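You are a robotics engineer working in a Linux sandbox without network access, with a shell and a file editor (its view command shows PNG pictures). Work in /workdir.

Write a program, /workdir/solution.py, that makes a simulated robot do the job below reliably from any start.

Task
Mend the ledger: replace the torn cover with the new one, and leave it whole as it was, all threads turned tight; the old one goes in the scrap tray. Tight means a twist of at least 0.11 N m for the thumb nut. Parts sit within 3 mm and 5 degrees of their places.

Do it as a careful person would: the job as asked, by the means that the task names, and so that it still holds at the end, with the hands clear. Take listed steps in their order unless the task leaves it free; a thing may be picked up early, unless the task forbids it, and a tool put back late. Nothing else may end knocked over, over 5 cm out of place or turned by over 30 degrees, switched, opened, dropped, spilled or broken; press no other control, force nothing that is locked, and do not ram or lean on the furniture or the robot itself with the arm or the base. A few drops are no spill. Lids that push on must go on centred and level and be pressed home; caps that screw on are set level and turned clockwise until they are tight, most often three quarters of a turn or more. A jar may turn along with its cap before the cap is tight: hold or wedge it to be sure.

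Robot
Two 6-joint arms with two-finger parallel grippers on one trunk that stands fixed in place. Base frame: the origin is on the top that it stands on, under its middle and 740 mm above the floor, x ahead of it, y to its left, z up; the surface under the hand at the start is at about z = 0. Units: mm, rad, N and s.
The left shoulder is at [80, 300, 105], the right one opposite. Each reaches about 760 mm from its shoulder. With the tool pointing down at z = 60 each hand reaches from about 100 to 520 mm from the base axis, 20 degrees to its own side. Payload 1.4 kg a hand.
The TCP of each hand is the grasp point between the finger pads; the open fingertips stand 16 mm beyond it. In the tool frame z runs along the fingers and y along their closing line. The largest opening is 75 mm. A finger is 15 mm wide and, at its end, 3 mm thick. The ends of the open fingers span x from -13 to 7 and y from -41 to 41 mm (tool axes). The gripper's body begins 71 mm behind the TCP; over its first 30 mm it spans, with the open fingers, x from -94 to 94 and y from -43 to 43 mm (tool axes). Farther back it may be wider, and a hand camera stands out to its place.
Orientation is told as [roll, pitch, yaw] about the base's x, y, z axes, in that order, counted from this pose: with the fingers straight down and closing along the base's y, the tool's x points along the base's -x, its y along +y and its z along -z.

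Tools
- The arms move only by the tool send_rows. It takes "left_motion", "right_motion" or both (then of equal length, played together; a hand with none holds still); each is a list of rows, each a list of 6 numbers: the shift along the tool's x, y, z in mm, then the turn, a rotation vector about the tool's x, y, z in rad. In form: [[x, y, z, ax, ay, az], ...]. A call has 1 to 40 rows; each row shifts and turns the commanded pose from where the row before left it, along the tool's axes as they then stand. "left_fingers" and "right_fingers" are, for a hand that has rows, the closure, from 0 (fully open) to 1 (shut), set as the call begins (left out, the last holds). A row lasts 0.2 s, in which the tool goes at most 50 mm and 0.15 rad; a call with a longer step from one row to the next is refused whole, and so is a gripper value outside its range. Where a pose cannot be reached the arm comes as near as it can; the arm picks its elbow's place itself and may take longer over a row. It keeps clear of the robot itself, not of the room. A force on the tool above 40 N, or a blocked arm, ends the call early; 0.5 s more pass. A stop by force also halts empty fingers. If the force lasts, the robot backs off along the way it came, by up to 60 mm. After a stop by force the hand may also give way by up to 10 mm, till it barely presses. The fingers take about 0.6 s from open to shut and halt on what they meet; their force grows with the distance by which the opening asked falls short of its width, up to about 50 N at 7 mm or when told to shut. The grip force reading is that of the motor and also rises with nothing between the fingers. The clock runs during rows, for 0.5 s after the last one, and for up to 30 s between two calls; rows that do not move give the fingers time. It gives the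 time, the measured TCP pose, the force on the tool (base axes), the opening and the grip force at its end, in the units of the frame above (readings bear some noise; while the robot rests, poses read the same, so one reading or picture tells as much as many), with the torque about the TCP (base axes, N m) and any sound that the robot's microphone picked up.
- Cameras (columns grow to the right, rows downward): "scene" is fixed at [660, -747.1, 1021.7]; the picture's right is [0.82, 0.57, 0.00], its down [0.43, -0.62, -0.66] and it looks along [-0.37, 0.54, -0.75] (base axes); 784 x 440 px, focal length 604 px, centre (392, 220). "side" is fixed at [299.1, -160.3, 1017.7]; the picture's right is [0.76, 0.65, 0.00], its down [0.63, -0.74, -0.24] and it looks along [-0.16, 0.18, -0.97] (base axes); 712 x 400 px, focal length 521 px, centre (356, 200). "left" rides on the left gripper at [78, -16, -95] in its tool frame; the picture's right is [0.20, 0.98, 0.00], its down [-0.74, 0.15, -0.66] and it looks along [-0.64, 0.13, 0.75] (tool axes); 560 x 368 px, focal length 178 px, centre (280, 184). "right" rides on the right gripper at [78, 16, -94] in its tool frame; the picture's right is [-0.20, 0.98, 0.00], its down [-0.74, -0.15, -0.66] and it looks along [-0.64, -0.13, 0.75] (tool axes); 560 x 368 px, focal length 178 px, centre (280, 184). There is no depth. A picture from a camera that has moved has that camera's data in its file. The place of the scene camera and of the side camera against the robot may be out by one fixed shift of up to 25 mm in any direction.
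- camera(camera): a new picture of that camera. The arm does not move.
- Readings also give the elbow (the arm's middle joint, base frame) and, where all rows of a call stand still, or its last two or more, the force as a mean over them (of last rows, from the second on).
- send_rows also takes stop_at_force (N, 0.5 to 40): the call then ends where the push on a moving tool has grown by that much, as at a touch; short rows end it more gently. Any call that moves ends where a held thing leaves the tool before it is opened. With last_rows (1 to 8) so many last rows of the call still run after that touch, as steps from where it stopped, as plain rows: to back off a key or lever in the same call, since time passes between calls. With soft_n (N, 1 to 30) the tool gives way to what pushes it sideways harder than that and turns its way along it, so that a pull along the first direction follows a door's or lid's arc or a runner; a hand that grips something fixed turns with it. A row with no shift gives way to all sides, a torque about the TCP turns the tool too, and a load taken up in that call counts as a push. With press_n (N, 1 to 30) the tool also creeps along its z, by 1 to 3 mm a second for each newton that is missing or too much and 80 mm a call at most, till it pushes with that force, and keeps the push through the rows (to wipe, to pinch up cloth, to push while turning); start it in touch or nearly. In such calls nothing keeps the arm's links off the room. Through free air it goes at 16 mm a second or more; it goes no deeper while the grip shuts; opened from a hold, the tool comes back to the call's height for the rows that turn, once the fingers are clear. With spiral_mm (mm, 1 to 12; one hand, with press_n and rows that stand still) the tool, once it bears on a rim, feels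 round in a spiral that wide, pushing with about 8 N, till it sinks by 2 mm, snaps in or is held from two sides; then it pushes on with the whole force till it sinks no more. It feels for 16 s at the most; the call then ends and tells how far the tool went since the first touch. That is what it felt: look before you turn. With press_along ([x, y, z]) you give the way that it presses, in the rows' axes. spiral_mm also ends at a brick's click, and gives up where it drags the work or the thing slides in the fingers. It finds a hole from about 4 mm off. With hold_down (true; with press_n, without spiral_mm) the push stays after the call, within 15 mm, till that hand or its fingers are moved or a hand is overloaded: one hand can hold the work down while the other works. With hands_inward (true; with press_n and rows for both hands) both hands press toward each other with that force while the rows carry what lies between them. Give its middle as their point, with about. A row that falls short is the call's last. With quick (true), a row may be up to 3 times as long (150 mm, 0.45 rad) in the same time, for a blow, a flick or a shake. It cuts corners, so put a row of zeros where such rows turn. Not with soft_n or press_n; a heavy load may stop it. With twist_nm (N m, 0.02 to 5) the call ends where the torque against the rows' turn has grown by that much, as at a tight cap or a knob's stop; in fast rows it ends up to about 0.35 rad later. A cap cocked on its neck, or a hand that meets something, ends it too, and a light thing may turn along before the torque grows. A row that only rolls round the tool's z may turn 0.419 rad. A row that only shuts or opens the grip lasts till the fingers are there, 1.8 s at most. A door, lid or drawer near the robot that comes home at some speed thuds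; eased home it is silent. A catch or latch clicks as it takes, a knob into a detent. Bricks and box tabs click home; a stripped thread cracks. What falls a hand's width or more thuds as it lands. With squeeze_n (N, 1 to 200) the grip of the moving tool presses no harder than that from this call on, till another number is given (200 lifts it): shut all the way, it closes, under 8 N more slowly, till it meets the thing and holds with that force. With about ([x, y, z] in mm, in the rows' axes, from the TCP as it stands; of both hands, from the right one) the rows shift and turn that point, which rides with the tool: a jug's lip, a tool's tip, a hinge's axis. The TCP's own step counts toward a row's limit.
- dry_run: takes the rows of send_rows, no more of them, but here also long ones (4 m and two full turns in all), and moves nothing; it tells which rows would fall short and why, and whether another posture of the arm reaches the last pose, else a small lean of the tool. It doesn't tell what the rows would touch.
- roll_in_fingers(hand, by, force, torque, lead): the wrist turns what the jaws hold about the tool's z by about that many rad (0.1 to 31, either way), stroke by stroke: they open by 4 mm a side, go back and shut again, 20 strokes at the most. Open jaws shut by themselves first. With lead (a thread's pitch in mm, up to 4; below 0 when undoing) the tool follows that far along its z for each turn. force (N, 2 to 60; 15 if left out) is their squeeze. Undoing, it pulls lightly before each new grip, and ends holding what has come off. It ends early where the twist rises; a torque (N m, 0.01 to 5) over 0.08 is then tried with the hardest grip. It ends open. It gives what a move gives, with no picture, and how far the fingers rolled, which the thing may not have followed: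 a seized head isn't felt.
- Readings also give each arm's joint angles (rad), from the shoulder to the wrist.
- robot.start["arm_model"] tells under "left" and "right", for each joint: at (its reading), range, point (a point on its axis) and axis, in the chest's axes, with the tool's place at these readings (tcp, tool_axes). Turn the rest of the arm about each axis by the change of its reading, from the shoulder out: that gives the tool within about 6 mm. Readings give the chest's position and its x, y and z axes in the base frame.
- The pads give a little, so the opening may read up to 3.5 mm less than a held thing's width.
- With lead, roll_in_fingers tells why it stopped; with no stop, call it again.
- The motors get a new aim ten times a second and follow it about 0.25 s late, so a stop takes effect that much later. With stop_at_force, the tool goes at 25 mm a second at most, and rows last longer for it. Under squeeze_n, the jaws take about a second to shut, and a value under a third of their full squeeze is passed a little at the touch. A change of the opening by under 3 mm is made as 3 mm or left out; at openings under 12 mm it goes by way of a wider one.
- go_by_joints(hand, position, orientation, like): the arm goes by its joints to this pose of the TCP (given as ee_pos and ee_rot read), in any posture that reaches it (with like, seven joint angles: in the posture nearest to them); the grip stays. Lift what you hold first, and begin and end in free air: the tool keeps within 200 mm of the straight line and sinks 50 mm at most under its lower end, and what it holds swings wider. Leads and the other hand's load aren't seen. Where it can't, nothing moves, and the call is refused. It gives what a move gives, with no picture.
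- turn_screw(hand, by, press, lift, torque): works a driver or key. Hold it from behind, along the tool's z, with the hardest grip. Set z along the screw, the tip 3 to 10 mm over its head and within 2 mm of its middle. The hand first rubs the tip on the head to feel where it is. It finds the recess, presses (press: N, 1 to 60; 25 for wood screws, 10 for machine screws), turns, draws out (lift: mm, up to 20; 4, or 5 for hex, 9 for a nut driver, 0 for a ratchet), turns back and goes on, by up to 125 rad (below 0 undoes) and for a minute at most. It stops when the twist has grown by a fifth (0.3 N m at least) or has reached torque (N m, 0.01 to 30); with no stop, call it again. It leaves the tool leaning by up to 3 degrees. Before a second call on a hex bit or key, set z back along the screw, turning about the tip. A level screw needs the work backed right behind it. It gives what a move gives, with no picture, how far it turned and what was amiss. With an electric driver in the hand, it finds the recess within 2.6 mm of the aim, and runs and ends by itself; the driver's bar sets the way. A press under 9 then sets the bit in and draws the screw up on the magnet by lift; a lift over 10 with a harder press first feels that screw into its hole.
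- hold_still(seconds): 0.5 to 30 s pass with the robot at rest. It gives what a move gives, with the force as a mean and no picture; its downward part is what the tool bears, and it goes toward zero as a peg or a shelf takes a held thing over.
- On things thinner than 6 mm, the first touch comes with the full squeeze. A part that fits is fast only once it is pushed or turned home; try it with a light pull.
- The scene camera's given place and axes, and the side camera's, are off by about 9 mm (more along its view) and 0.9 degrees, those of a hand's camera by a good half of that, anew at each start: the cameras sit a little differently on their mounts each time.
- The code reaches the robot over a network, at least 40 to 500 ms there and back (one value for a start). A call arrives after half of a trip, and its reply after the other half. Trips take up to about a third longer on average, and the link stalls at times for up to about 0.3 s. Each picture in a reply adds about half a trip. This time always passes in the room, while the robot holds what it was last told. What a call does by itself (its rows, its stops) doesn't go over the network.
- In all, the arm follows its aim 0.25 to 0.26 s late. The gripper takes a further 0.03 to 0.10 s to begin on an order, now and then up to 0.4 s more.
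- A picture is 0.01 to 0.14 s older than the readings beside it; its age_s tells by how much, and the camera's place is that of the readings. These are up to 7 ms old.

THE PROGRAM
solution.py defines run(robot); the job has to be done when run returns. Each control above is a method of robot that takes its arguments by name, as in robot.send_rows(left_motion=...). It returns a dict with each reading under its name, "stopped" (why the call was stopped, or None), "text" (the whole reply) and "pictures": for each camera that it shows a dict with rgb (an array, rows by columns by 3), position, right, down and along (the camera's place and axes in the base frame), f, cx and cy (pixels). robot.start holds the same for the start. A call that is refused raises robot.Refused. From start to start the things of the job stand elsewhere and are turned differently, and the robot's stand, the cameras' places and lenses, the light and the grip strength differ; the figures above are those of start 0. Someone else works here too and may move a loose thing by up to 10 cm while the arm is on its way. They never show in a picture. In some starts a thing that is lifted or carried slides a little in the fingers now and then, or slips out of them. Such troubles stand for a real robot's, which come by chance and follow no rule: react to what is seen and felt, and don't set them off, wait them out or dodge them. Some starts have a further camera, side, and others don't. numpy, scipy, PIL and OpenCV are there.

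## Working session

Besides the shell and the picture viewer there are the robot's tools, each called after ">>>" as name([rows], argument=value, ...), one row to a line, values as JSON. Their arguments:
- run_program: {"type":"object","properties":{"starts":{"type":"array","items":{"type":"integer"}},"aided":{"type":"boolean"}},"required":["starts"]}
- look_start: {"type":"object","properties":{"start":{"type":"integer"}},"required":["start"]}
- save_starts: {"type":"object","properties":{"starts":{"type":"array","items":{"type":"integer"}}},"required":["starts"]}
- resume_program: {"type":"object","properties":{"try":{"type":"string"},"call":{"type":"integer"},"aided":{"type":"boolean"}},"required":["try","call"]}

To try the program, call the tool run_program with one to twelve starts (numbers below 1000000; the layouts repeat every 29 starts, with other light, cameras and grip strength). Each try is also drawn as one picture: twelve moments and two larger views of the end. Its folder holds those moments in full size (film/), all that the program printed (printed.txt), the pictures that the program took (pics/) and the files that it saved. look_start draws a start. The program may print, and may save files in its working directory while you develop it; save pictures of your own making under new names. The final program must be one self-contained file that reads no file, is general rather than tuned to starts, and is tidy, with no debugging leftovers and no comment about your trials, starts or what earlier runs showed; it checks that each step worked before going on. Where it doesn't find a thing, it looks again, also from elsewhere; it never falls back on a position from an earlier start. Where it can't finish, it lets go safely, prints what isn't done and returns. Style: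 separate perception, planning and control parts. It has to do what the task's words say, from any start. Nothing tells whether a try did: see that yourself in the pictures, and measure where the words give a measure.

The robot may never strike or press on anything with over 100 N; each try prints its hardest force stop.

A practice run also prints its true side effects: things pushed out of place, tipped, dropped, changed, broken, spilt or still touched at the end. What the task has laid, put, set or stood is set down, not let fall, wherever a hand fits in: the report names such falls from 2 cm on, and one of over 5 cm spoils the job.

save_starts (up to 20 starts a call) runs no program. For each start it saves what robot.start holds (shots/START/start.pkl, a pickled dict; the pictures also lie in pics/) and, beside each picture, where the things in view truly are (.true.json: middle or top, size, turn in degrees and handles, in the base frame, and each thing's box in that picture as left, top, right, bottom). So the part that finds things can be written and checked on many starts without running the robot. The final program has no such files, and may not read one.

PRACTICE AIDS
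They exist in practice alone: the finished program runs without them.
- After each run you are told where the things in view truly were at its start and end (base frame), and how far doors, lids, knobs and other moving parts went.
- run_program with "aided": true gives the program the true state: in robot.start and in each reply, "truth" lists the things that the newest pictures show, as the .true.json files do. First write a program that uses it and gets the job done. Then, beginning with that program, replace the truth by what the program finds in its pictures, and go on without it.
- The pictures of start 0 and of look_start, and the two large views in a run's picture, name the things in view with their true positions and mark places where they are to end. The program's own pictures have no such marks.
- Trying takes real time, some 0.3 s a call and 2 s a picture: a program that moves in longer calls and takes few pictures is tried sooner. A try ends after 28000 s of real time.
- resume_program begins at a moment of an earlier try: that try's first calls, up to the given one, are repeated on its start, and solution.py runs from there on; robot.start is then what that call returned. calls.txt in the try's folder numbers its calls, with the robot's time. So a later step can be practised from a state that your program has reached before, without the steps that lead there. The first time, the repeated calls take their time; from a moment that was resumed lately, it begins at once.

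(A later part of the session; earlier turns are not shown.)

```bash
cd /workdir && cp solution.py dev/solution_049.py && cp -r src dev/src_049 && ls runs/049_start189 runs/049_start189/pics | head -80 && cat src/c_things.py
```

```text
runs/049_start189:
calls.txt
film
film.png
pics
printed.txt
solution.py

runs/049_start189/pics:
000_left.json
000_left.png
000_right.json
000_right.png
000_scene.json
000_scene.png
000_side.json
000_side.png
002_left.json
002_left.png
004_left.json
004_left.png
007_left.json
007_left.png
009_left.json
009_left.png
012_left.json
012_left.png
015_right.json
015_right.png
018_right.json
018_right.png
020_right.json
020_right.png
023_right.json
023_right.png
025_right.json
025_right.png
028_side.json
028_side.png
029_scene.json
029_scene.png
031_right.json
031_right.png
034_right.json
034_right.png
038_left.json
038_left.png
040_left.json
040_left.png
043_left.json
043_left.png
045_left.json
045_left.png
048_left.json
048_left.png
051_right.json
051_right.png
054_right.json
054_right.png
056_right.json
056_right.png
059_right.json
059_right.png
061_right.json
061_right.png


# =====================================================================================
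# What the things look like. Each has its origin under its middle. A cover and the ledger
# have x toward the spine.
# =====================================================================================

BOOK_HALF = np.array([82.5, 112.5])     # the ledger's and the covers'
BOARD_HEIGHT = 3.0
BAR_EDGE, BAR_HEIGHT = 56.0, 12.0       # the stiff bar along a cover's spine
BAR_MIDDLE = (BAR_EDGE + BOOK_HALF[0]) / 2
POSTS = np.array([[69.3, 70.0, 0.0], [69.3, -70.0, 0.0]])
PAGES_HEIGHT, POST_HEIGHT = 27.0, 46.0
HOLE_RADIUS = 3.6
NUT_RADIUS, NUT_HEIGHT = 12.0, 13.0
NUT_SEAT = PAGES_HEIGHT + BAR_HEIGHT    # the height of a tight nut's underside
NUT_FREE = POST_HEIGHT - 1              # that of a nut at the top of its thread
THREAD_LEAD = 1 / (2 * np.pi)           # mm a rad
TRAY_HALF, TRAY_HEIGHT, TRAY_FLOOR = np.array([102.5, 132.5]), 28.0, 4.0
FINGER_REACH = 16.0                     # from the TCP to the fingertips
FULL_OPENING = 75.0
PLATE_HALF, PLATE_HEIGHT = np.array([36.0, 100.0]), 4.0     # the plate that an arm stands on

GREEN, BLUE, SLATE = np.array([[85, 110, 80], [60, 85, 140], [70, 75, 105]], float)
BROWN, UMBER = np.array([[125, 85, 58], [105, 72, 60]], float)
BRASS, PAPER = np.array([[215, 170, 80], [215, 205, 180]], float)
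GOLDEN = np.array([1, 0.1, -1])         # how brass differs from all that may be behind it

# Each tint's chroma, and how far a pixel may differ: in hue, or, for the greys, in chroma.
TINTS = {"green": ((-0.13, -0.22), 0.5), "blue": ((-0.25, 0.43), 0.35), "brown": ((0.34, -0.36), 0.3),
         "brass": ((0.24, -0.68), 0.22), "grey": ((0.04, -0.05), 0.09), "white": ((0.03, -0.07), 0.12)}


@dataclass(eq=False)
class Thing:
    """A thing of the job: how it is told in a picture, its solid parts, and where it is."""
    name: str
    outline: "Outline"
    tint: str                   # the colour of its face
    half: np.ndarray            # half the size of its face
    face: float                 # the height of its face
    solids: list                # boxes, each as its lowest and highest corner
    least_edges: int            # a sighting has to match so many
    level: float = 0.0          # the height of what it lies on
    pose: np.ndarray = None     # None while it is not found, is covered or is in a hand
    refuge: np.ndarray = None   # where a cover can be put back if it does not get to its goal
    landmark: int = None
    on_ledger: bool = False     # a cover that sits on the posts
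    astray: bool = False        # it has fallen, and may lie at any height and slant
    is_upright: bool = True     # a nut with its hole downward
    is_on_side: bool = False    # a nut that lies with its hole toward its x

    def boxes(self, pose):
        """The corners of each of its solids when it has this pose."""
        return [apply(pose, box_corners(*solid)) for solid in self.solids]

    def underside(self):
        counts = np.ceil(self.half / 8).astype(int) + 1
        return np.array([(x, y, 0) for x in np.linspace(-1, 1, counts[0]) * self.half[0]
                         for y in np.linspace(-1, 1, counts[1]) * self.half[1]])


def make_cover(torn):
    name, tint = ("torn cover", "brown") if torn else ("new cover", "blue")
    cover = Thing(name, None, tint, BOOK_HALF, BOARD_HEIGHT, [], 40)
    dress_cover(cover)
    return cover


def dress_cover(cover, nut_heights=None):
    """Gives the cover the looks that it has by itself, or on the posts with nuts at these heights."""
    x, y = BOOK_HALF
    cover.on_ledger = nut_heights is not None
    cover.outline = cover_outline(cover.tint == "brown", cover.on_ledger)
    cover.solids = [((-x, -y, 0), (x, y, BOARD_HEIGHT)), ((BAR_EDGE, -y, 0), (x, y, BAR_HEIGHT))]
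    for index, post in enumerate(POSTS):
        if not cover.on_ledger:
            cover.outline.ring(post + (0, 0, BAR_HEIGHT), HOLE_RADIUS, -SLATE, count=10)
        elif nut_heights[index] is None:
            cover.solids.append((post - (4, 4, 0), post + (4, 4, POST_HEIGHT - PAGES_HEIGHT)))
        else:
            r, top = NUT_RADIUS, nut_heights[index] + NUT_HEIGHT - PAGES_HEIGHT
            cover.solids.append((post - (r, r, 0), post + (r, r, top)))
            draw_nut(cover.outline, post + (0, 0, top - NUT_HEIGHT), 16)
            cover.outline.blocks.append((post - (r - 1, r - 1, 0), post + (r - 1, r - 1, top - 1)))


def make_ledger():
    x, y = BOOK_HALF
    posts = [(post - (4, 4, 0), post + (4, 4, POST_HEIGHT)) for post in POSTS]
    return Thing("ledger", ledger_outline(), "white", BOOK_HALF - 3, PAGES_HEIGHT,
                 [((-x, -y, 0), (x, y, PAGES_HEIGHT))] + posts, 20)


def make_nut():
    nut = Thing("thumb nut", None, "brass", np.full(2, NUT_RADIUS - 2), 0.0, [], 0)
    dress_nut(nut, is_on_side=False)
    return nut


def dress_nut(nut, is_on_side):
    """Gives the nut the looks that it has on one of its faces, or on its side."""
    r = NUT_RADIUS
    nut.is_on_side, nut.is_upright = is_on_side, nut.is_upright and not is_on_side
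    nut.outline = nut_band_outline() if is_on_side else nut_outline()
    nut.face, nut.least_edges = (1.5 * r, 18) if is_on_side else (NUT_HEIGHT, 10)
    nut.solids = [((-r, -r, 0), (r, r, 2 * r if is_on_side else NUT_HEIGHT))]


def make_tray():
    (x, y), wall, z = TRAY_HALF, 4.0, TRAY_HEIGHT
    solids = [((-x, -y, 0), (x, y, TRAY_FLOOR)), ((-x, -y, 0), (wall - x, y, z)),
              ((x - wall, -y, 0), (x, y, z)), ((-x, -y, 0), (x, wall - y, z)),
              ((-x, y - wall, 0), (x, y, z))]
    return Thing("scrap tray", tray_outline(), "grey", TRAY_HALF, z / 2, solids, 24)


def robot_solids(feet):
    """The corners of the robot's parts that stand on the table, up to where a carried thing may meet them."""
    column = box_corners((-42, -42, 0), (42, 42, 75))
    plate = box_corners((*-PLATE_HALF, 0), (*PLATE_HALF, PLATE_HEIGHT))
    return [column] + [foot + solid for foot in feet for solid in (plate, column)]


def box_corners(low, high):
    return np.array(list(itertools.product(*zip(low, high))), float)


def side_gaps(corners, points):
    """How far each point is beside the box that has these corners; below 0 if it is over or under it."""
    sides = (corners[[4, 2]] - corners[0])[:, :2]
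    lengths = np.linalg.norm(sides, axis=1)
    return (np.abs((points - corners.mean(0))[..., :2] @ sides.T) / lengths - lengths / 2).max(-1)


def cover_outline(torn, on_ledger):
    """A cover's gilt border, its label, its rim and its bar, and the pages under a torn corner."""
    face, bar = (BROWN, UMBER) if torn else (BLUE, SLATE)
    (x, y), z, top = BOOK_HALF, BOARD_HEIGHT, BAR_HEIGHT
    outline = Outline()
    fore, back, side, shaded = -74.0, 47.5, 103.2, 0.75 * GREEN
    border = dict(contrast=BRASS - face, ridge=True)
    outline.line((fore, -18 if torn else 3 - side, z), (fore, side - 3, z), (1, 0, 0), **border)
    outline.line((back, 3 - side, z), (back, side - 3, z), (-1, 0, 0), **border)
    outline.line((fore + 3, side, z), (back - 3, side, z), (0, -1, 0), **border)
    outline.line((-6 if torn else fore + 3, -side, z), (back - 3, -side, z), (0, 1, 0), **border)
    for way, label_end in ((1, -55.25), (-1, 28.75)):
        outline.line((-53, 9.4 * way, z), (27, 9.4 * way, z), (0, -way, 0), PAPER - face)
        outline.line((label_end, -7, z), (label_end, 7, z), (way, 0, 0), PAPER - face, step=4)
        far_side = dict(inward=(0, -way, 0), facing=(0, -way, 0))
        corner = -8.0 if torn and way < 0 else 2 - x
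        outline.line((corner, y * way, z), (BAR_EDGE - 2, y * way, z), contrast=face - shaded, **far_side)
        outline.line((BAR_EDGE + 3, y * way, top), (x - 3, y * way, top), contrast=bar - shaded,
                     **far_side)
    outline.line((-x, -16 if torn else 2 - y, z), (-x, y - 2, z), (1, 0, 0), face - shaded, facing=(1, 0, 0))
    if torn and on_ledger:
        outline.line((-x, 2 - y, z), (-x, -24, z), (1, 0, 0), PAPER - GREEN, facing=(1, 0, 0))
        outline.line((2 - x, -y, z), (-16, -y, z), (0, 1, 0), PAPER - GREEN, facing=(0, 1, 0))
    outline.line((x, 2 - y, top), (x, y - 2, top), (-1, 0, 0), bar - shaded, facing=(-1, 0, 0))
    outline.line((BAR_EDGE, 2 - y, top), (BAR_EDGE, y - 2, top), (1, 0, 0), bar, facing=(-1, 0, 0))
    outline.blocks.append(((BAR_EDGE, -y, 0), (x, y, top)))
    return outline


def ledger_outline():
    """The ledger without its front cover: the top page and the posts."""
    fore, back, side, z = -79.9, 81.3, 108.8, PAGES_HEIGHT
    outline = Outline()
    for way, x in ((1, fore), (-1, back)):
        outline.line((x, 2 - side, z), (x, side - 2, z), (way, 0, 0), PAPER - GREEN)
        outline.line((fore + 2, side * way, z), (back - 2, side * way, z), (0, -way, 0), PAPER - GREEN)
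    radius, contrast = 2.65, GOLDEN - (0, 0.3, 0)
    for post in POSTS:
        outline.flanks(post + (0, 0, z + 2), post + (0, 0, z + 17), radius, contrast, count=5)
        outline.ring(post + (0, 0, POST_HEIGHT - 1), radius, contrast, half=-1)
    return outline


def nut_outline():
    outline = Outline()
    draw_nut(outline, np.zeros(3), 24)
    return outline


def held_nut_outline():
    """With the rim of its underside as well, a close look tells how a nut leans."""
    outline = nut_outline()
    outline.ring(np.array([0, 0, 0.4]), NUT_RADIUS + 0.1, GOLDEN, 24, half=1)
    return outline


def nut_band_outline():
    """The bright, knurled band of a nut that lies on its side."""
    outline, centre = Outline(), np.array([0, 0, NUT_RADIUS])
    half = np.array([NUT_HEIGHT / 2 - 0.2, 0, 0])
    for angle, way in itertools.product(np.arange(20) * np.pi / 10, (1, -1)):
        outward = np.roll(heading(angle), 1)
        outline.add(centre + (NUT_RADIUS + 0.2) * outward + way * half, np.cross((2.4, 0, 0), outward),
                    -way * half, BRASS - GREEN, facing=outward)
    outline.flanks(centre - 0.8 * half, centre + 0.8 * half, NUT_RADIUS + 0.2, BRASS - GREEN, count=3)
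    return outline


def draw_nut(outline, foot, count):
    """The rim of a nut's top: brighter than its own side, and more golden than anything behind it."""
    for half, contrast in ((1, BRASS - GREEN), (-1, GOLDEN)):
        outline.ring(foot + (0, 0, NUT_HEIGHT - 0.7), NUT_RADIUS + 0.1, contrast, count, half)


def tray_outline():
    """The outer edge of the tray's rim, where it stands out from the table by being less green."""
    (x, y), z = TRAY_HALF - 0.3, TRAY_HEIGHT - 0.5
    outline = Outline()
    for way in (1, -1):
        for start, end, inward in (((x * way, 12 - y, z), (x * way, y - 12, z), (-way, 0, 0)),
                                   ((12 - x, y * way, z), (x - 12, y * way, z), (0, -way, 0))):
            outline.line(start, end, inward, (1, -1.85, 1), facing=np.add(inward, (0, 0, -0.1)))
    return outline


def fingers_outline(side):
    """The open fingers as the hand's own camera sees them, in the tool's axes."""
    z = np.array([11.55, 3.55, -4.45, -12.45, -24.45, -38.45])
    front = np.array([5.9, 6.1, 6.4, 6.9, 8.0, 8.7])
    nearer = ([-12.1, -19.15, -23.45, -27.6, -33.9, -41.5], [41.15, 42.45, 43.7, 44.75, 48.6, 53.85])
    farther = ([-10.7, -17.75, -23.55, -29.15, -37.7, -47.8], [40.95, 42.2, 43.3, 44.2, 47.75, 52.75])
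    dark = dict(contrast=(-1, -1, -1), facing=(1, 0, -1))
    outline = Outline()
    for way, (rear, outer) in zip((-1, 1) if side == "left" else (1, -1), (nearer, farther)):
        inner_edge = np.c_[rear, np.full(6, 38.5 * way), z]
        outer_edge = np.c_[front, np.multiply(outer, way), z]
        for edge, inward in ((inner_edge, (1, way, 0)), (outer_edge, (-1, -way, 0))):
            for start, end in zip(edge, edge[1:]):
                outline.line(start, end, inward, step=np.linalg.norm(end - start) / 3, **dark)
        outline.add((6.85, 39.3 * way, 13.55), (0, 1.5, 0), (0, 0, -1), **dark)
    return outline


def hand_bodies(opening):
    """Convex bodies that cover the fingers and the gripper, in the tool's axes."""
    sections = (((8, 16), (-13, 16), 3.5), ((8, -12), (-31, -12), 7.5), ((11, -40), (-50, -40), 18),
                ((15, -68), (-66, -68), 33))
    bodies = [box_corners((-94, -47, -120), (24, 47, -62))]
    for way, pair in itertools.product((1, -1), zip(sections, sections[1:])):
        bodies.append(np.array([(x, way * (opening / 2 + y), z) for front, rear, thick in pair
                                for (x, z), y in ((front, 0), (front, thick), (rear, 0))]))
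    return bodies


def hand_points(opening):
    """The points of the fingers and of the gripper's body that may meet something below."""
    body = list(itertools.product(np.linspace(-94, 94, 9), (-43, 0, 43), [-68]))
    return np.vstack(hand_bodies(opening)[1:] + [body])


def pitched_hand_points(opening):
    """The same for a pitched hand, whose body comes so low that it may meet a thin wall."""
    body = list(itertools.product(np.linspace(-94, 94, 39), np.linspace(-43, 43, 19), [-68]))
    back = list(itertools.product((-94, 100), np.linspace(-50, 50, 21), (-120, -100)))
    fingers = np.vstack(hand_bodies(opening)[1:])
    return np.vstack([fingers[fingers[:, 2] < 0], body, back])
```

```bash
cd /workdir && cat src/d_edges.py src/e_search.py
```

```text
# =====================================================================================
# Perception, first part: fitting the outline of a thing to a picture
# =====================================================================================

class Picture:
    """A picture, its lens, its camera's pose and a mask of what is known to be in the way."""

    def __init__(self, data):
        self.rgb = np.asarray(data["rgb"], np.float32)
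        self.focal = data["f"]
        self.centre = np.array([data["cx"], data["cy"]]) - 0.5
        axes = np.array([data["right"], data["down"], data["along"]]).T
        self.pose = make_pose(data["position"], Rotation.from_matrix(axes).as_rotvec())
        self.hidden = np.zeros(self.rgb.shape[:2], np.uint8)

    @cached_property
    def chroma(self):
        """The logarithms of red and of blue over green, less the cast that shows on the table."""
        light = np.log(cv2.blur(self.rgb, (2, 2)) + 8)
        chroma = light[..., [0, 2]] - light[..., [1]]
        table = chroma[np.linalg.norm(chroma - TINTS["green"][0], axis=2) < 0.13]
        if len(table) > 2000:
            chroma -= np.median(table, axis=0) - TINTS["green"][0]
        return chroma

    def project(self, points):
        """Pixels of points that are given in the camera's axes."""
        return self.focal * points[..., :2] / np.maximum(points[..., 2:], 1e-3) + self.centre

    def sample(self, pixels):
        pixels = pixels.astype(np.float32)
        return cv2.remap(self.rgb, pixels[..., 0], pixels[..., 1], cv2.INTER_CUBIC,
                         borderMode=cv2.BORDER_REPLICATE)

    def shows(self, points):
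        """Which of these points, in the camera's axes, lie in the open part of the picture."""
        pixels = self.project(points)
        size = np.array(self.hidden.shape[::-1])
        inside = (points[..., 2] > 20) & ((pixels > 3) & (pixels < size - 4)).all(-1)
        cells = np.clip(pixels, 0, size - 1).astype(int)
        return inside & (self.hidden[cells[..., 1], cells[..., 0]] == 0)

    def hide(self, points, grow=2):
        """Masks the convex body round these points, which are given in the camera's axes."""
        points = points[points[:, 2] > 10]
        if len(points) >= 3:
            hull = cv2.convexHull(np.clip(self.project(points), -4000, 4000).astype(np.int32))
            cv2.fillConvexPoly(self.hidden, hull, 1)
            cv2.polylines(self.hidden, [hull], True, 1, 2 * grow + 1)


@dataclass
class Edges:
    """Short pieces of edge in a thing's own axes."""
    points: np.ndarray
    along: np.ndarray       # each piece from end to end
    inward: np.ndarray      # toward the side that has the stated contrast
    contrast: np.ndarray    # the colour of that side less the other's
    ridge: np.ndarray       # thin lines rather than steps
    facing: np.ndarray      # a piece is seen only from this side
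    radius: np.ndarray      # not 0: the flank of a cylinder round the piece

    def __getitem__(self, which):
        return Edges(*(values[which] for values in vars(self).values()))


class Outline:
    """The edges of a thing, and the solid blocks of it that may hide some of them."""

    def __init__(self):
        self.pieces, self.blocks = [], []

    def add(self, point, along, inward, contrast, ridge=False, facing=(0, 0, 1), radius=0.0):
        contrast = np.asarray(contrast, float)
        self.pieces.append((point, along, inward, contrast / np.linalg.norm(contrast), ridge,
                            facing, radius))

    def line(self, start, end, inward, contrast, step=7.0, **kind):
        start, end = np.array(start, float), np.array(end, float)
        count = max(1, round(np.linalg.norm(end - start) / step))
        for k in range(count):
            self.add(start + (end - start) * (k + 0.5) / count, (end - start) / count, inward,
                     contrast, **kind)

    def ring(self, centre, radius, contrast, count=16, half=0):
        """A level circle: all of it, or just its half near the eye (1) or far from it (-1)."""
        for angle in np.arange(count) * 2 * np.pi / count:
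            self.add(centre + radius * heading(angle), heading(angle + np.pi / 2) * radius * 0.2,
                     -heading(angle), contrast,
                     facing=half * (heading(angle) - (0, 0, 0.15)) if half else (0, 0, 1))

    def flanks(self, start, end, radius, contrast, count):
        """Both sides of a cylinder round this line, wherever they show."""
        for side, k in itertools.product((-1, 1), range(count)):
            self.add(start + (end - start) * (k + 0.5) / count, (end - start) / count, (0, 0, 0), contrast,
                     radius=side * radius)

    @cached_property
    def edges(self):
        return Edges(*(np.array(values, float) for values in zip(*self.pieces)))

    def seen_from(self, picture, pose):
        """The edges that show when the thing has this pose in the camera's axes."""
        eye = inverse(pose)[:3, 3]
        edges = self.edges[np.arange(len(self.pieces))]
        across = np.cross(edges.along, eye - edges.points)
        across /= np.linalg.norm(across, axis=1, keepdims=True) + 1e-9
        edges.points += across * edges.radius[:, None]
        edges.inward -= across * np.sign(edges.radius)[:, None]
        sight = eye - edges.points + 1e-9
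        keep = (sight * edges.facing).sum(1) > 0.02 * np.linalg.norm(sight, axis=1)
        for low, high in self.blocks:
            first = (np.array(low) + 0.3 - edges.points) / sight
            second = (np.array(high) - 0.3 - edges.points) / sight
            enter, leave = np.minimum(first, second).max(1), np.maximum(first, second).min(1)
            keep &= (leave <= enter) | (enter <= 0)
        return edges[keep & picture.shows(apply(pose, edges.points))]


@dataclass
class Fit:
    pose: np.ndarray        # of the thing in the camera's axes, held toward the guess
    free_pose: np.ndarray   # the same by the picture alone
    weight: np.ndarray      # the picture's information on a twist in the thing's axes
    matched: int
    share: float            # of the edges in view, those that were found

    @property
    def is_firm(self):
        """Whether edges were found in enough directions to fix the thing's place."""
        firmness = np.linalg.eigvalsh(self.weight[:2, :2])
        return self.matched * firmness[0] > 2 * firmness.sum()

    @property
    def range(self):
        return np.linalg.norm(self.pose[:3, 3])

    @property
    def merit(self):
        return self.matched * self.share ** 2


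def edge_candidates(picture, edges, pose, reach):
    """Across each edge: its normal in the picture, and the three best places with their strengths."""
    def pixels(points):
        return picture.project(apply(pose, points))

    middle = pixels(edges.points)
    along = pixels(edges.points + edges.along / 2) - pixels(edges.points - edges.along / 2)
    normals = along[:, ::-1] * [1, -1]
    normals /= np.linalg.norm(normals, axis=1, keepdims=True) + 1e-9
    inward = pixels(edges.points + edges.inward * 0.1) - middle
    normals *= np.where((inward * normals).sum(1) < 0, -1, 1)[:, None]

    offsets = np.arange(-reach - 4, reach + 4.01, 0.5)
    grid = (middle[:, None, None] + offsets[None, :, None, None] * normals[:, None, None]
            + np.linspace(-0.4, 0.4, 5)[None, None, :, None] * along[:, None, None])
    colours = picture.sample(grid.reshape(len(middle), -1, 2)).reshape(*grid.shape[:3], 3).mean(2)
    signal = np.einsum("nlc,nc->nl", colours, edges.contrast)
    response = np.where(edges.ridge[:, None] > 0,
                        -8 * ndimage.gaussian_filter1d(signal, 2.0, axis=1, order=2),
                        4 * ndimage.gaussian_filter1d(signal, 1.5, axis=1, order=1))
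    response /= ndimage.uniform_filter1d(colours.mean(2), 13, axis=1) + 25

    inner = response[:, 8:-8]
    peaks = np.where((inner > response[:, 7:-9]) & (inner >= response[:, 9:-7]) & (inner > 0.04),
                     inner, 0)
    best = np.argsort(-peaks, axis=1)[:, :3]
    strength = np.take_along_axis(peaks, best, 1)
    before, at, after = (np.take_along_axis(response, best + 8 + k, 1) for k in (-1, 0, 1))
    fine = 0.25 * (before - after) / np.minimum(before - 2 * at + after, -1e-9) * (strength > 0)
    return normals, (middle * normals).sum(1)[:, None] + offsets[best + 8] + fine, strength


def edge_slopes(picture, points, normals, pose):
    """How each edge moves across itself with a twist in the thing's axes."""
    seen = apply(pose, points)
    depth = np.maximum(seen[:, 2:], 1.0)
    slope = np.c_[normals / depth, -(normals * seen[:, :2]).sum(1, keepdims=True) / depth ** 2]
    slope = picture.focal * slope @ pose[:3, :3]
    return np.c_[slope, np.cross(points, slope)]


def shows_hole(picture, nut):
    """Whether the top face of a nut that has this pose in the camera's axes is dark near its middle."""
    points = [[radius * heading(k * np.pi / 6) + (0, 0, NUT_HEIGHT) for k in range(12)]
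              for radius in (0.5, 2, 3.2, 8)]
    *middle, around = picture.sample(picture.project(apply(nut, points))).sum(-1)
    return bool(np.percentile(middle, 5) < 0.58 * np.percentile(around, 20))


def shows_blue(picture, cover):
    """Whether a good part of a cover's face, at this pose in the camera's axes, is blue."""
    places = np.linspace(-0.9, 0.9, 15)
    points = apply(cover, [(*BOOK_HALF * (x, y), BOARD_HEIGHT) for x in places for y in places])
    columns, rows = picture.project(points[picture.shows(points)]).astype(int).T
    return bool(3 * (picture.chroma[rows, columns] @ (-1, 1) > 0.1).sum() > len(rows))


FIT_STAGES = ((30, (14, 9, 6, 4, 3)), (10, (4, 3, 2)), (4, (1.5, 1.0, 0.7)), (3, (0.7, 0.6, 0.6)))


def fit_outline(outline, picture, guess, spread, first_stage=0):
    """Draws the outline onto the picture's edges, with ever less tolerance for a miss.

    The guess is in the camera's axes; spread tells how far it may be off, as a twist.
    """
    pose, prior = guess.copy(), np.diag(np.asarray(spread, float) ** -2)
    for reach, tolerances in FIT_STAGES[first_stage:]:
        edges = outline.seen_from(picture, pose)
        if len(edges.points) < 4:
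            return Fit(guess, guess, np.zeros((6, 6)), 0, 0.0)
        normals, places, strength = edge_candidates(picture, edges, pose, reach)
        for tolerance in np.repeat(tolerances, 3):
            now = (picture.project(apply(pose, edges.points)) * normals).sum(1)
            misses = places - now[:, None]
            belief = np.minimum(strength, 0.3) * np.exp(-0.5 * (misses / tolerance) ** 2)
            belief /= belief.sum(1, keepdims=True) + 0.03
            slopes = edge_slopes(picture, edges.points, normals, pose)
            weight = (slopes.T * belief.sum(1)) @ slopes / tolerance ** 2
            pull = slopes.T @ (belief * misses).sum(1) / tolerance ** 2
            step = np.linalg.solve(weight + prior, pull - prior @ twist_of(inverse(guess) @ pose))
            last, pose = pose, pose @ make_pose(step[:3], step[3:])
    free = np.linalg.solve(weight + np.diag([1e-3] * 3 + [50.0] * 3), pull)
    found = belief.sum(1) > 0.4
    return Fit(pose, last @ make_pose(free[:3], free[3:]), weight, int(found.sum()), found.mean())


# =====================================================================================
# Perception, second part: colours on a plan of the table
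# =====================================================================================

class Plan:
    """A grid over all of the table that the arms can work on; rows go with x, columns with y."""

    LOW, HIGH = np.array([-40.0, -660.0]), np.array([640.0, 660.0])

    def __init__(self, cell):
        self.cell = cell
        axes = [np.arange(low, high, cell) for low, high in zip(self.LOW, self.HIGH)]
        self.places = np.stack(np.meshgrid(*axes, indexing="ij"), -1)
        self.shape = self.places.shape[:2]

    def cells(self, points):
        cells = np.round((np.asarray(points)[..., :2] - self.LOW) / self.cell).astype(int)
        return tuple(np.moveaxis(np.clip(cells, 0, np.array(self.shape) - 1), -1, 0))

    def footprint(self, corners):
        mask = np.zeros(self.shape, np.uint8)
        cells = ((corners[:, :2] - self.LOW) / self.cell)[:, ::-1]
        cv2.fillConvexPoly(mask, cv2.convexHull(np.round(cells * 16).astype(np.int32)), 1, shift=4)
        return mask > 0

    def tinted(self, picture, z, tints):
        """For each tint, the cells that show it if what the picture shows lies at height z."""
        points = np.concatenate([self.places, np.full((*self.shape, 1), z)], -1)
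        seen = apply(inverse(picture.pose), points)
        steep = np.linalg.norm(seen, axis=-1) < 3.2 * (picture.pose[2, 3] - z)
        pixels = picture.project(seen).astype(np.float32)
        chroma = cv2.remap(picture.chroma, pixels[..., 0], pixels[..., 1], cv2.INTER_LINEAR)
        shown = picture.shows(seen) & steep
        return [(shown & has_tint(chroma, tint)).astype(np.float32) for tint in tints]


def has_tint(chroma, tint):
    wanted, leeway = TINTS[tint]
    if tint in ("grey", "white"):
        return np.linalg.norm(chroma - wanted, axis=-1) < leeway
    ratio = (chroma[..., 0] + 1j * chroma[..., 1]) / complex(*wanted)
    return (np.abs(np.angle(ratio)) < leeway) & (np.abs(ratio) > 0.6)


def rough_places(picture, thing, level, count=2):
    """Poses at which a patch of the thing's colour and size stands out from the table."""
    is_round = thing.half[0] == thing.half[1]
    plan = Plan(2.5 if is_round else 6.0)
    own, table = plan.tinted(picture, level + thing.face, (thing.tint, "green"))
    reach = int(np.linalg.norm(thing.half) / plan.cell) + 6
    offsets = np.moveaxis(np.mgrid[-reach:reach + 1, -reach:reach + 1], 0, -1) * plan.cell
    yaws = np.radians([0] if is_round else range(0, 180, 9))
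    scores = []
    for yaw in yaws:
        beyond = (np.abs(offsets @ rotation((0, 0, yaw))[:2, :2]) - thing.half).max(-1) / plan.cell
        inside, around = beyond <= 0, (beyond > 1) & (beyond <= 4)
        inside, around = (inside / inside.sum(), around / around.sum())
        scores.append(cv2.filter2D(own, -1, inside - around, borderType=cv2.BORDER_CONSTANT)
                      + cv2.filter2D(table, -1, around / 3 - inside, borderType=cv2.BORDER_CONSTANT))
    best, best_yaw = np.max(scores, axis=0), yaws[np.argmax(scores, axis=0)]
    poses = []
    for _ in range(count):
        cell = np.unravel_index(best.argmax(), best.shape)
        if best[cell] < (0.55 if is_round else 0.25):
            break
        poses.append(flat_pose(*plan.places[cell], level, best_yaw[cell]))
        best[np.linalg.norm(plan.places - plan.places[cell], axis=-1) < 1.2 * thing.half[0] + 8] = 0
    return poses


class Terrain:
    """Heights on the table. What is neither bare table nor a known thing counts as tall."""

    TALL = 118.0

    def __init__(self, plan, green, lain, solids):
        """green: the cells seen as bare table; lain: those that a known thing covers or has covered."""
        self.plan, self.solids, self.top = plan, solids, np.zeros(plan.shape, bool)
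        table = green | ndimage.binary_dilation(lain)
        if green.any():
            patches, _ = ndimage.label(table)
            self.top = plan.footprint(plan.places[patches == np.bincount(patches[table]).argmax()])
        tall = ndimage.binary_opening(self.top & ~table, iterations=3)
        self.heights = np.zeros(plan.shape)
        for corners in solids:
            cells = plan.footprint(corners)
            self.heights[cells] = np.maximum(self.heights[cells], corners[:, 2].max())
        self.padded = ndimage.grey_dilation(self.heights, size=(5, 5))
        self.padded[ndimage.binary_dilation(tall, iterations=4) & ~lain] = self.TALL
        self.heights[ndimage.binary_dilation(tall, iterations=2) & ~lain] = self.TALL
        self.room = ndimage.distance_transform_edt(self.top & (self.heights == 0)) * plan.cell

    def tight(self, cells=0):
        """The same terrain with safety margins of only so many cells round its solids."""
        terrain = copy.copy(self)
        terrain.padded = ndimage.grey_dilation(self.heights, size=2 * cells + 1)
        return terrain

    def cleared(self, faces, least_height):
        """The same terrain with nothing of this height on these faces, each given by points on it."""
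        terrain = copy.copy(self)
        within = ndimage.binary_dilation(sum(map(self.plan.footprint, faces)))
        terrain.padded = np.where(within & (self.padded > least_height), 0, self.padded)
        return terrain

    def resting(self, cover, pose):
        """The pose that a cover takes, on what is under it, when it falls at this pose's place."""
        flat = flattened(pose, 0)
        cells = self.plan.footprint(apply(flat, cover.underside())) & (self.heights < self.TALL)
        places = (self.plan.places[cells] - flat[:2, 3]) @ flat[:2, :2]
        plane = linprog((10, 0, 1), -np.c_[places, np.ones(len(places))], -self.heights[cells],
                        bounds=((-0.4, 0.4), (-0.4, 0.4), (0, None))).x
        return flat @ make_pose((0, 0, plane[2]), np.arctan((plane[1], -plane[0], 0)))

    def is_open(self, point):
        """Whether a thing of the job could lie at this point."""
        cell = self.plan.cells(point)
        return bool(self.top[cell] and self.heights[cell] < self.TALL)

    def headroom(self, points):
        """How far the lowest of these points is over what stands under or close beside it."""
        return float((points[..., 2] - self.padded[self.plan.cells(points)]).min())

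    def clearance(self, points):
        """How far these points are from the side of any known solid that reaches up to them."""
        return min(side_gaps(box, points[points[:, 2] < box[:, 2].max()]).min(initial=np.inf)
                   for box in self.solids)

    def elbow_room(self, points):
        """How far these points are from anything that is not bare table."""
        return float(self.room[self.plan.cells(points)].min())
```

```bash
cd /workdir && cat src/f_calibration.py src/g_world.py
```

```text
# =====================================================================================
# Perception, third part: learning from the pictures where the hands truly are
# =====================================================================================

class Calibration:
    """Fits each arm's joint offsets, sag, camera mount and footing to all sightings so far.

    A sighting is of the hand's own fingers or of a landmark: a thing that lies flat at a known
    height and has not moved since it was first seen.
    """

    SAG = np.radians([0.0, 0.1, 0.25, 0.85, 0.85, 0.0])     # a joint's usual give per N m
    SPREAD = np.r_[[0.035] * 6, np.radians([1e-3, 0.15, 0.15, 0.3, 0.3, 1e-3]),
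                   (2.8, 2.8, 6.0), [0.005] * 3, (14.0, 4.0, 2.0), (0.005, 0.012, 1e-4)]
    COUNT = len(SPREAD)
    PLAY = 0.0012                                           # what no fit explains, a joint

    def __init__(self, start, chains):
        self.chains = chains
        self.values = {side: np.zeros(self.COUNT) for side in chains}
        self.mounts = {}
        for side in chains:
            mount = inverse(read_pose(start, side)) @ Picture(start["pictures"][side]).pose
            mount[:3, 3] = (77.8, -16.15 if side == "left" else 16.15, -94.9)
            self.mounts[side] = mount
        self.landmarks, self.sightings = [], []
        self.covariance = {side: np.diag(self.SPREAD ** 2) for side in chains}

    def bend(self, side, angles):
        """True less read joint angles."""
        values = self.values[side]
        return values[:6] + (self.SAG + values[6:12]) * self.chains[side].weight_torques(angles)

    def footing(self, side):
        """From the arm's own frame to the true one."""
        foot, values = self.chains[side].foot, self.values[side]
        return make_pose(foot + values[18:21], values[21:24]) @ make_pose(-foot)

    def tool(self, side, angles):
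        return self.footing(side) @ self.chains[side].forward(angles + self.bend(side, angles))

    def angles(self, side, tool, guess=None):
        """The joint angles that are read when the tool truly has this pose, or None."""
        angles = self.chains[side].solve(inverse(self.footing(side)) @ tool, guess)
        return None if angles is None else angles - self.bend(side, angles)

    def mount(self, side):
        values = self.values[side]
        return self.mounts[side] @ make_pose(values[12:15], values[15:18])

    def slopes(self, side, angles, pose):
        """How a thing seen at this pose shifts, in its own axes, with each of an arm's values."""
        chain = self.chains[side]
        tool, axes, points = chain.links(angles + self.bend(side, angles))
        to_thing = inverse(pose) @ self.footing(side)
        joints = adjoint(to_thing) @ np.r_[np.cross(points, axes).T, axes.T]
        return np.c_[joints, joints * chain.weight_torques(angles),
                     adjoint(to_thing @ tool @ self.mount(side)),
                     adjoint(to_thing @ make_pose(chain.foot))]

    def doubt(self, side, angles, pose):
        """How far a thing seen at this pose may truly be off, as a twist in its axes."""
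        slopes = self.slopes(side, angles, pose)
        variance = np.diag(slopes @ self.covariance[side] @ slopes.T)
        return np.sqrt(variance + (slopes[:, :6] ** 2).sum(1) * self.PLAY ** 2)

    def new_landmark(self, pose):
        self.landmarks.append(pose.copy())
        return len(self.landmarks) - 1

    def has_seen(self, side, landmark):
        return any((sighting[0], sighting[-1]) == (side, landmark) for sighting in self.sightings)

    @property
    def oddness(self):
        return sum(((values / self.SPREAD) ** 2).sum() for values in self.values.values())

    def add(self, side, angles, fit, landmark=None):
        """Takes a sighting in, unless only most unlikely values would explain it."""
        noise = 0.3 * np.linalg.inv(fit.weight + np.diag([1e-3] * 3 + [50.0] * 3))
        noise += np.diag([0.15 ** 2] * 3 + [0.001 ** 2] * 3)
        if landmark is not None:
            joints = self.slopes(side, angles, self.landmarks[landmark])[:, :6]
            noise += joints @ joints.T * self.PLAY ** 2
        whiten = np.linalg.inv(np.linalg.cholesky(noise))
        oddness, before = self.oddness, copy.deepcopy((self.values, self.landmarks, self.covariance))
        self.sightings.append((side, angles, fit.free_pose, whiten, landmark))
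        for _ in range(4 if len(self.sightings) < 16 else 2):
            self.improve()
        if self.oddness > oddness + 35:
            self.sightings.pop()
            self.values, self.landmarks, self.covariance = before

    def improve(self):
        """One Gauss-Newton step, in which sightings that disagree with the rest count less."""
        columns = {side: slice(self.COUNT * k, self.COUNT * (k + 1))
                   for k, side in enumerate(self.chains)}
        size = 2 * self.COUNT + 3 * len(self.landmarks)
        weight, pull = np.eye(size) * 1e-6, np.zeros(size)
        for side, own in columns.items():
            weight[own, own] = np.diag(self.SPREAD ** -2)
            pull[own] = -self.values[side] / self.SPREAD ** 2
        misses, slopes = zip(*(self.linearise(sighting, columns, size) for sighting in self.sightings))
        misses, slopes = np.array(misses), np.array(slopes)
        trust = np.ones(len(misses))
        for _ in range(4):
            total = weight + np.einsum("k,kij,kil->jl", trust, slopes, slopes, optimize=True)
            step = np.linalg.solve(total, pull - np.einsum("k,kij,ki->j", trust, slopes, misses))
            trust = 1 / (1 + ((misses + slopes @ step) ** 2).sum(1) / 25)
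        covariance = np.linalg.inv(total)
        for side, own in columns.items():
            self.values[side] += step[own]
            self.covariance[side] = covariance[own, own]
        for k, (x, y, yaw) in enumerate(step[2 * self.COUNT:].reshape(-1, 3)):
            self.landmarks[k] = self.landmarks[k] @ flat_pose(x, y, 0, yaw)

    def linearise(self, sighting, columns, size):
        side, angles, seen, whiten, landmark = sighting
        slopes = np.zeros((6, size))
        if landmark is None:
            miss = twist_of(self.mount(side) @ seen)
            slopes[:, columns[side]][:, 12:18] = adjoint(self.mount(side))
        else:
            pose = self.landmarks[landmark]
            miss = twist_of(inverse(pose) @ self.tool(side, angles) @ self.mount(side) @ seen)
            slopes[:, columns[side]] = self.slopes(side, angles, pose)
            slopes[[0, 1, 5], 2 * self.COUNT + 3 * landmark + np.arange(3)] = -1
        return whiten @ miss, whiten @ slopes


# =====================================================================================
# Perception, fourth part: keeping track of the things
# =====================================================================================

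class View(Picture):
    """A hand camera's picture, placed by the joint angles at which it was taken."""

    def __init__(self, data, side, angles, opening, calibration):
        super().__init__(data)
        self.side, self.angles, self.calibration = side, angles, calibration
        self.place()
        for body in hand_bodies(opening):
            self.hide(apply(inverse(calibration.mount(side)), body))

    def place(self):
        self.pose = self.calibration.tool(self.side, self.angles) @ self.calibration.mount(self.side)

    def masked(self, bodies):
        """A copy of the view, placed anew, with these bodies masked as well."""
        self.place()
        view = copy.copy(self)
        view.hidden = self.hidden.copy()
        for body in bodies:
            view.hide(apply(inverse(view.pose), body), grow=1)
        return view


class World:
    """What is known of the table and of the things on it."""

    def __init__(self, calibration):
        self.calibration = calibration
        self.covers = self.torn, self.new = make_cover(torn=True), make_cover(torn=False)
        self.ledger, self.tray = make_ledger(), make_tray()
        self.nuts = [make_nut() for _ in POSTS]
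        self.plan = Plan(5.0)
        self.robot_solids = robot_solids([chain.foot for chain in calibration.chains.values()])
        self.green = np.zeros(self.plan.shape, bool)
        self.lain = ndimage.binary_dilation(sum(map(self.plan.footprint, self.robot_solids)), iterations=7)
        self.nut_heights = [NUT_SEAT, NUT_SEAT]     # at each post; None while it has no nut
        self.note_on_ledger(self.torn)

    @property
    def cover(self):
        """The cover that sits on the posts."""
        return self.new if self.new.on_ledger else self.torn

    def post_place(self, post):
        return apply(self.ledger.pose, POSTS[post])

    def is_scrapped(self):
        """Whether the torn cover lies flat within the tray's walls."""
        if self.torn.pose is None or self.torn.astray or abs(self.torn.level - TRAY_FLOOR) > 1:
            return False
        corners = np.vstack(self.torn.boxes(inverse(self.tray.pose) @ self.torn.pose))
        return bool((np.abs(corners[:, :2]) < TRAY_HALF + 3).all())

    def note_on_ledger(self, cover):
        dress_cover(cover, self.nut_heights)
        cover.level, cover.astray = PAGES_HEIGHT, False

    def note_nut(self, post, height):
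        self.nut_heights[post] = height
        self.note_on_ledger(self.cover)

    def note_fall(self, thing):
        """Books a thing that left the hand as lying on whatever is under it."""
        heights = self.terrain(thing).heights[self.plan.cells(apply(thing.pose, thing.underside()))]
        thing.level = min(float(np.median(heights)), NUT_SEAT)
        thing.pose = flattened(thing.pose, thing.level)

    def placed(self):
        things = [self.torn, self.new, self.ledger, self.tray] + self.nuts
        return [thing for thing in things if thing.pose is not None]

    def solids(self, *without):
        return [box for thing in self.placed() if thing not in without for box in thing.boxes(thing.pose)]

    def note_table(self, view):
        view.place()
        self.green |= self.plan.tinted(view, 0.0, ["green"])[0] > 0

    def terrain(self, *without):
        """The terrain without these things. Once the table is mapped, what lies on it adds to the map."""
        for thing in self.placed() if self.green.any() else []:
            if not thing.astray:
                self.lain |= ndimage.binary_dilation(self.plan.footprint(np.vstack(thing.boxes(thing.pose))))
        return Terrain(self.plan, self.green, self.lain, self.robot_solids + self.solids(*without))

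    def sight(self, view, thing, loaded=False):
        """Finds the thing in the view, where it was or wherever its colour shows, and notes its pose.

        A loaded arm sags more than the calibration knows, so nothing is learnt from its views.
        """
        view = view.masked(self.in_the_way(thing))
        best = self.fit_nut(view, thing) if thing in self.nuts else self.best_fit(view, thing, loaded)
        if best is None:
            return False
        is_clear = best.matched > 60 and best.share > 0.85 and best.is_firm and best.range < 440
        if is_clear and thing in self.covers and not (loaded or thing.astray):
            self.learn(view, thing, best)
        pose = view.pose @ best.pose
        thing.pose = pose if thing.astray else flattened(pose, thing.level)
        if thing.on_ledger:
            self.ledger.pose = flattened(pose, 0)
        return True

    def best_fit(self, view, thing, loaded=False):
        def merit(fit):
            """A fit counts less if the thing would have turned round or gone far."""
            pose = view.pose @ fit.pose
            was = pose if thing.pose is None else thing.pose
            is_turned, is_far = pose[:3, 0] @ was[:3, 0] < 0, distance(pose, was) > 130
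            return fit.merit * (0.85 if is_turned else 1.0) * (0.4 if is_far else 1.0)

        fits = [] if thing.pose is None else [self.fit(view, thing, thing.pose, 3, loaded)]
        if fits and self.bears_out(fits[0], view, thing):
            return fits[0]
        changes = [flat_pose(0, 0, 0, turn) @ shift(x) for turn in (0, np.pi) for x in (0, -20)]
        if thing in self.nuts:
            changes = [flat_pose(0, 0, 0, k * np.pi / 6) for k in range(6 if thing.is_on_side else 1)]
        if thing is self.tray:
            changes = [shift(x, y) for x in (-14, 0, 14) for y in (-14, 0, 14)]
        guesses = [place @ change for place in rough_places(view, thing, thing.level) for change in changes]
        if thing in self.covers and thing.astray:
            terrain, steps = self.terrain(thing), (-20, 0, 20)
            guesses += [thing.pose @ shift(x, y) for x in steps for y in steps]
            guesses = [terrain.resting(thing, guess) for guess in guesses]
        fits += [self.fit(view, thing, guess, 15, loaded) for guess in guesses]
        return max((fit for fit in fits if self.is_credible(fit, view, thing)), key=merit, default=None)

    def fit_nut(self, view, nut):
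        """The best fit of a nut, which also tells which way up it lies; or None."""
        was = copy.copy(nut)
        for is_on_side in (True, False) if nut.astray or nut.is_on_side else (False,):
            dress_nut(nut, is_on_side)
            fit = self.best_fit(view, nut)
            if fit is None:
                continue
            if not is_on_side:
                is_top_shown = view.shows(apply(fit.pose, box_corners((-3, -3, 12), (3, 3, 14)))).all()
                nut.is_upright = not shows_hole(view, fit.pose) if is_top_shown else was.is_upright
            elif self.is_turned_round(view, nut, fit):
                fit.pose = fit.pose @ flat_pose(0, 0, 0, np.pi)
            return fit
        vars(nut).update(vars(was))
        return None

    def is_turned_round(self, view, nut, fit):
        """Whether the x of a lying nut's fit points away from its hole: as seen, or else as known."""
        centre = fit.pose @ shift(z=NUT_RADIUS)
        eye = inverse(centre)[:3, 3]
        if abs(eye[0]) < 0.35 * np.linalg.norm(eye):
            return nut.pose is not None and (view.pose @ centre)[:3, 0] @ nut.pose[:3, 0] < 0
        facing_up = centre @ make_pose(turn=(0, np.sign(eye[0]) * np.pi / 2, 0)) @ shift(z=-NUT_HEIGHT / 2)
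        return shows_hole(view, facing_up) != (eye[0] > 0)

    def fit(self, view, thing, guess, leeway, loaded):
        doubt = self.calibration.doubt(view.side, view.angles, guess)
        spread = 1.5 * doubt + (leeway, leeway, 0, 0, 0, leeway / 100)
        if loaded:
            spread += (0, 0, 1.0, 0.003, 0.003, 0)
        if thing.astray:
            slant = 0 if thing in self.nuts else 0.15
            spread += (leeway, leeway, 20, slant, slant, 0)
        stage = 0 if spread[:3].max() > 7 else 1
        fit = fit_outline(thing.outline, view, inverse(view.pose) @ guess, spread, stage)
        if thing.astray and thing in self.nuts:
            fit.pose = inverse(view.pose) @ self.grounded(thing, view.pose @ fit.pose, view.pose[:3, 3])
        return fit

    def grounded(self, nut, pose, eye):
        """The pose of a fallen nut, moved along the line of sight onto what it lies on, if that is near."""
        solids, sight = self.solids(nut), apply(pose, (0, 0, nut.face)) - eye
        levels = [0] + [box[:, 2].max() for box in solids]
        for rise in sorted(np.subtract(levels, pose[2, 3]), key=abs):
            moved = shift(*sight * rise / sight[2]) @ pose
            under = [box[:, 2].max() for box in solids if side_gaps(box, moved[:3, 3]) < 0]
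            if abs(rise) < 12 and abs(max(under, default=0) - moved[2, 3]) < 0.5:
                return moved
        return pose

    def in_the_way(self, thing):
        """The corners of the solids that stand higher than this thing lies; a fallen cover lies on top."""
        if thing.astray and thing in self.covers:
            return []
        return [box for box in self.solids(thing) if box[:, 2].max() > thing.level + thing.face + 1]

    def is_hidden(self, view, thing):
        """Whether other things leave too little of this one in view to find it."""
        view = view.masked(self.in_the_way(thing))
        edges = thing.outline.seen_from(view, inverse(view.pose) @ thing.pose)
        return len(edges.points) < 1.2 * thing.least_edges

    def bears_out(self, fit, view, thing):
        """Whether a fit leaves no doubt that the thing is where it was."""
        if fit.share > 0.9 and self.is_credible(fit, view, thing):
            return True
        is_ample = fit.share > 0.86 and fit.matched > 0.7 * thing.least_edges
        is_near = distance(view.pose @ fit.pose, thing.pose) < 5
        return is_ample and is_near and not (thing.astray and thing.is_on_side)

    def is_credible(self, fit, view, thing):
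        """It takes most of the edges, and a place that is neither in the air nor another thing's."""
        pose, least_share = view.pose @ fit.pose, 0.8
        if fit.matched > 80:    # a cover's rim shows badly against anything but the table
            least_share = 0.64 if thing.astray or thing.level == TRAY_FLOOR else 0.73
        if fit.matched < thing.least_edges or fit.share < least_share or fit.range > 490 or not fit.is_firm:
            return False
        if thing in self.covers and shows_blue(view, fit.pose) != (thing.tint == "blue"):
            return False
        is_grounded = not thing.astray or -8 < pose[2, 3] < POST_HEIGHT + 12
        return is_grounded and not self.is_taken(pose, thing)

    def is_taken(self, pose, thing):
        """Whether another thing leaves this one no room at this pose."""
        def is_rival(other):
            is_beside = abs(other.level - thing.level) < 1 and not (thing.astray or other.astray)
            return other is not thing and (is_beside or thing in self.nuts and other in self.nuts)

        return any(distance(pose, other.pose) < 0.85 * (thing.half.min() + other.half.min())
                   for other in filter(is_rival, self.placed()))

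    def learn(self, view, cover, fit):
        """Hands a sighting to the calibration; a cover that has moved becomes a new landmark."""
        seen = view.pose @ fit.pose
        if cover.landmark is not None:
            miss = twist_of(inverse(self.calibration.landmarks[cover.landmark]) @ seen)
            limit = 4 * self.calibration.doubt(view.side, view.angles, seen) + 2
            if (np.abs(miss[:2]) > limit[:2]).any() or abs(miss[5]) > 0.15:
                cover.landmark = None
        if cover.landmark is None:
            cover.landmark = self.calibration.new_landmark(flattened(seen, cover.level))
        self.calibration.add(view.side, view.angles, fit, cover.landmark)
        view.place()

    def sight_held(self, view, thing, hold):
        """The pose in the tool's axes of a thing that is in the hand, or None; it is then masked."""
        mount, seen = self.calibration.mount(view.side), None
        outline, least_share = thing.outline, 0.62
        spreads = [(2, 4, 3, 0.04, 0.04, 0.01), (6, 12, 20, 0.15, 0.25, 0.02)]
        if thing in self.nuts:
            outline, least_share = held_nut_outline(), 0.74
            spreads = [] if thing.is_on_side else [(1, 0.3, 2.5, 1e-3, 0.05, 1e-3)]
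        for stage, spread in zip((1, 0), spreads):
            fit = fit_outline(outline, view, inverse(mount) @ hold, spread, stage)
            if fit.share > least_share and fit.matched > 0.7 * thing.least_edges:
                seen = hold = mount @ fit.pose
                break
        for box in thing.boxes(inverse(mount) @ hold):
            view.hide(box, grow=3)
        return seen

    def sight_nut_on_post(self, view, post):
        """The height of the underside of the nut on this post, or None if none is seen there."""
        view.place()
        fits = [fit_outline(nut_outline(), view,
                            inverse(view.pose) @ shift(*self.post_place(post)[:2], height),
                            (0.5, 0.5, 4, 0.004, 0.004, 1e-3), 1) for height in (NUT_SEAT, NUT_FREE)]
        fit = max(fits, key=lambda fit: fit.merit)
        return (view.pose @ fit.pose)[2, 3] if fit.share > 0.7 and fit.matched > 7 else None
```

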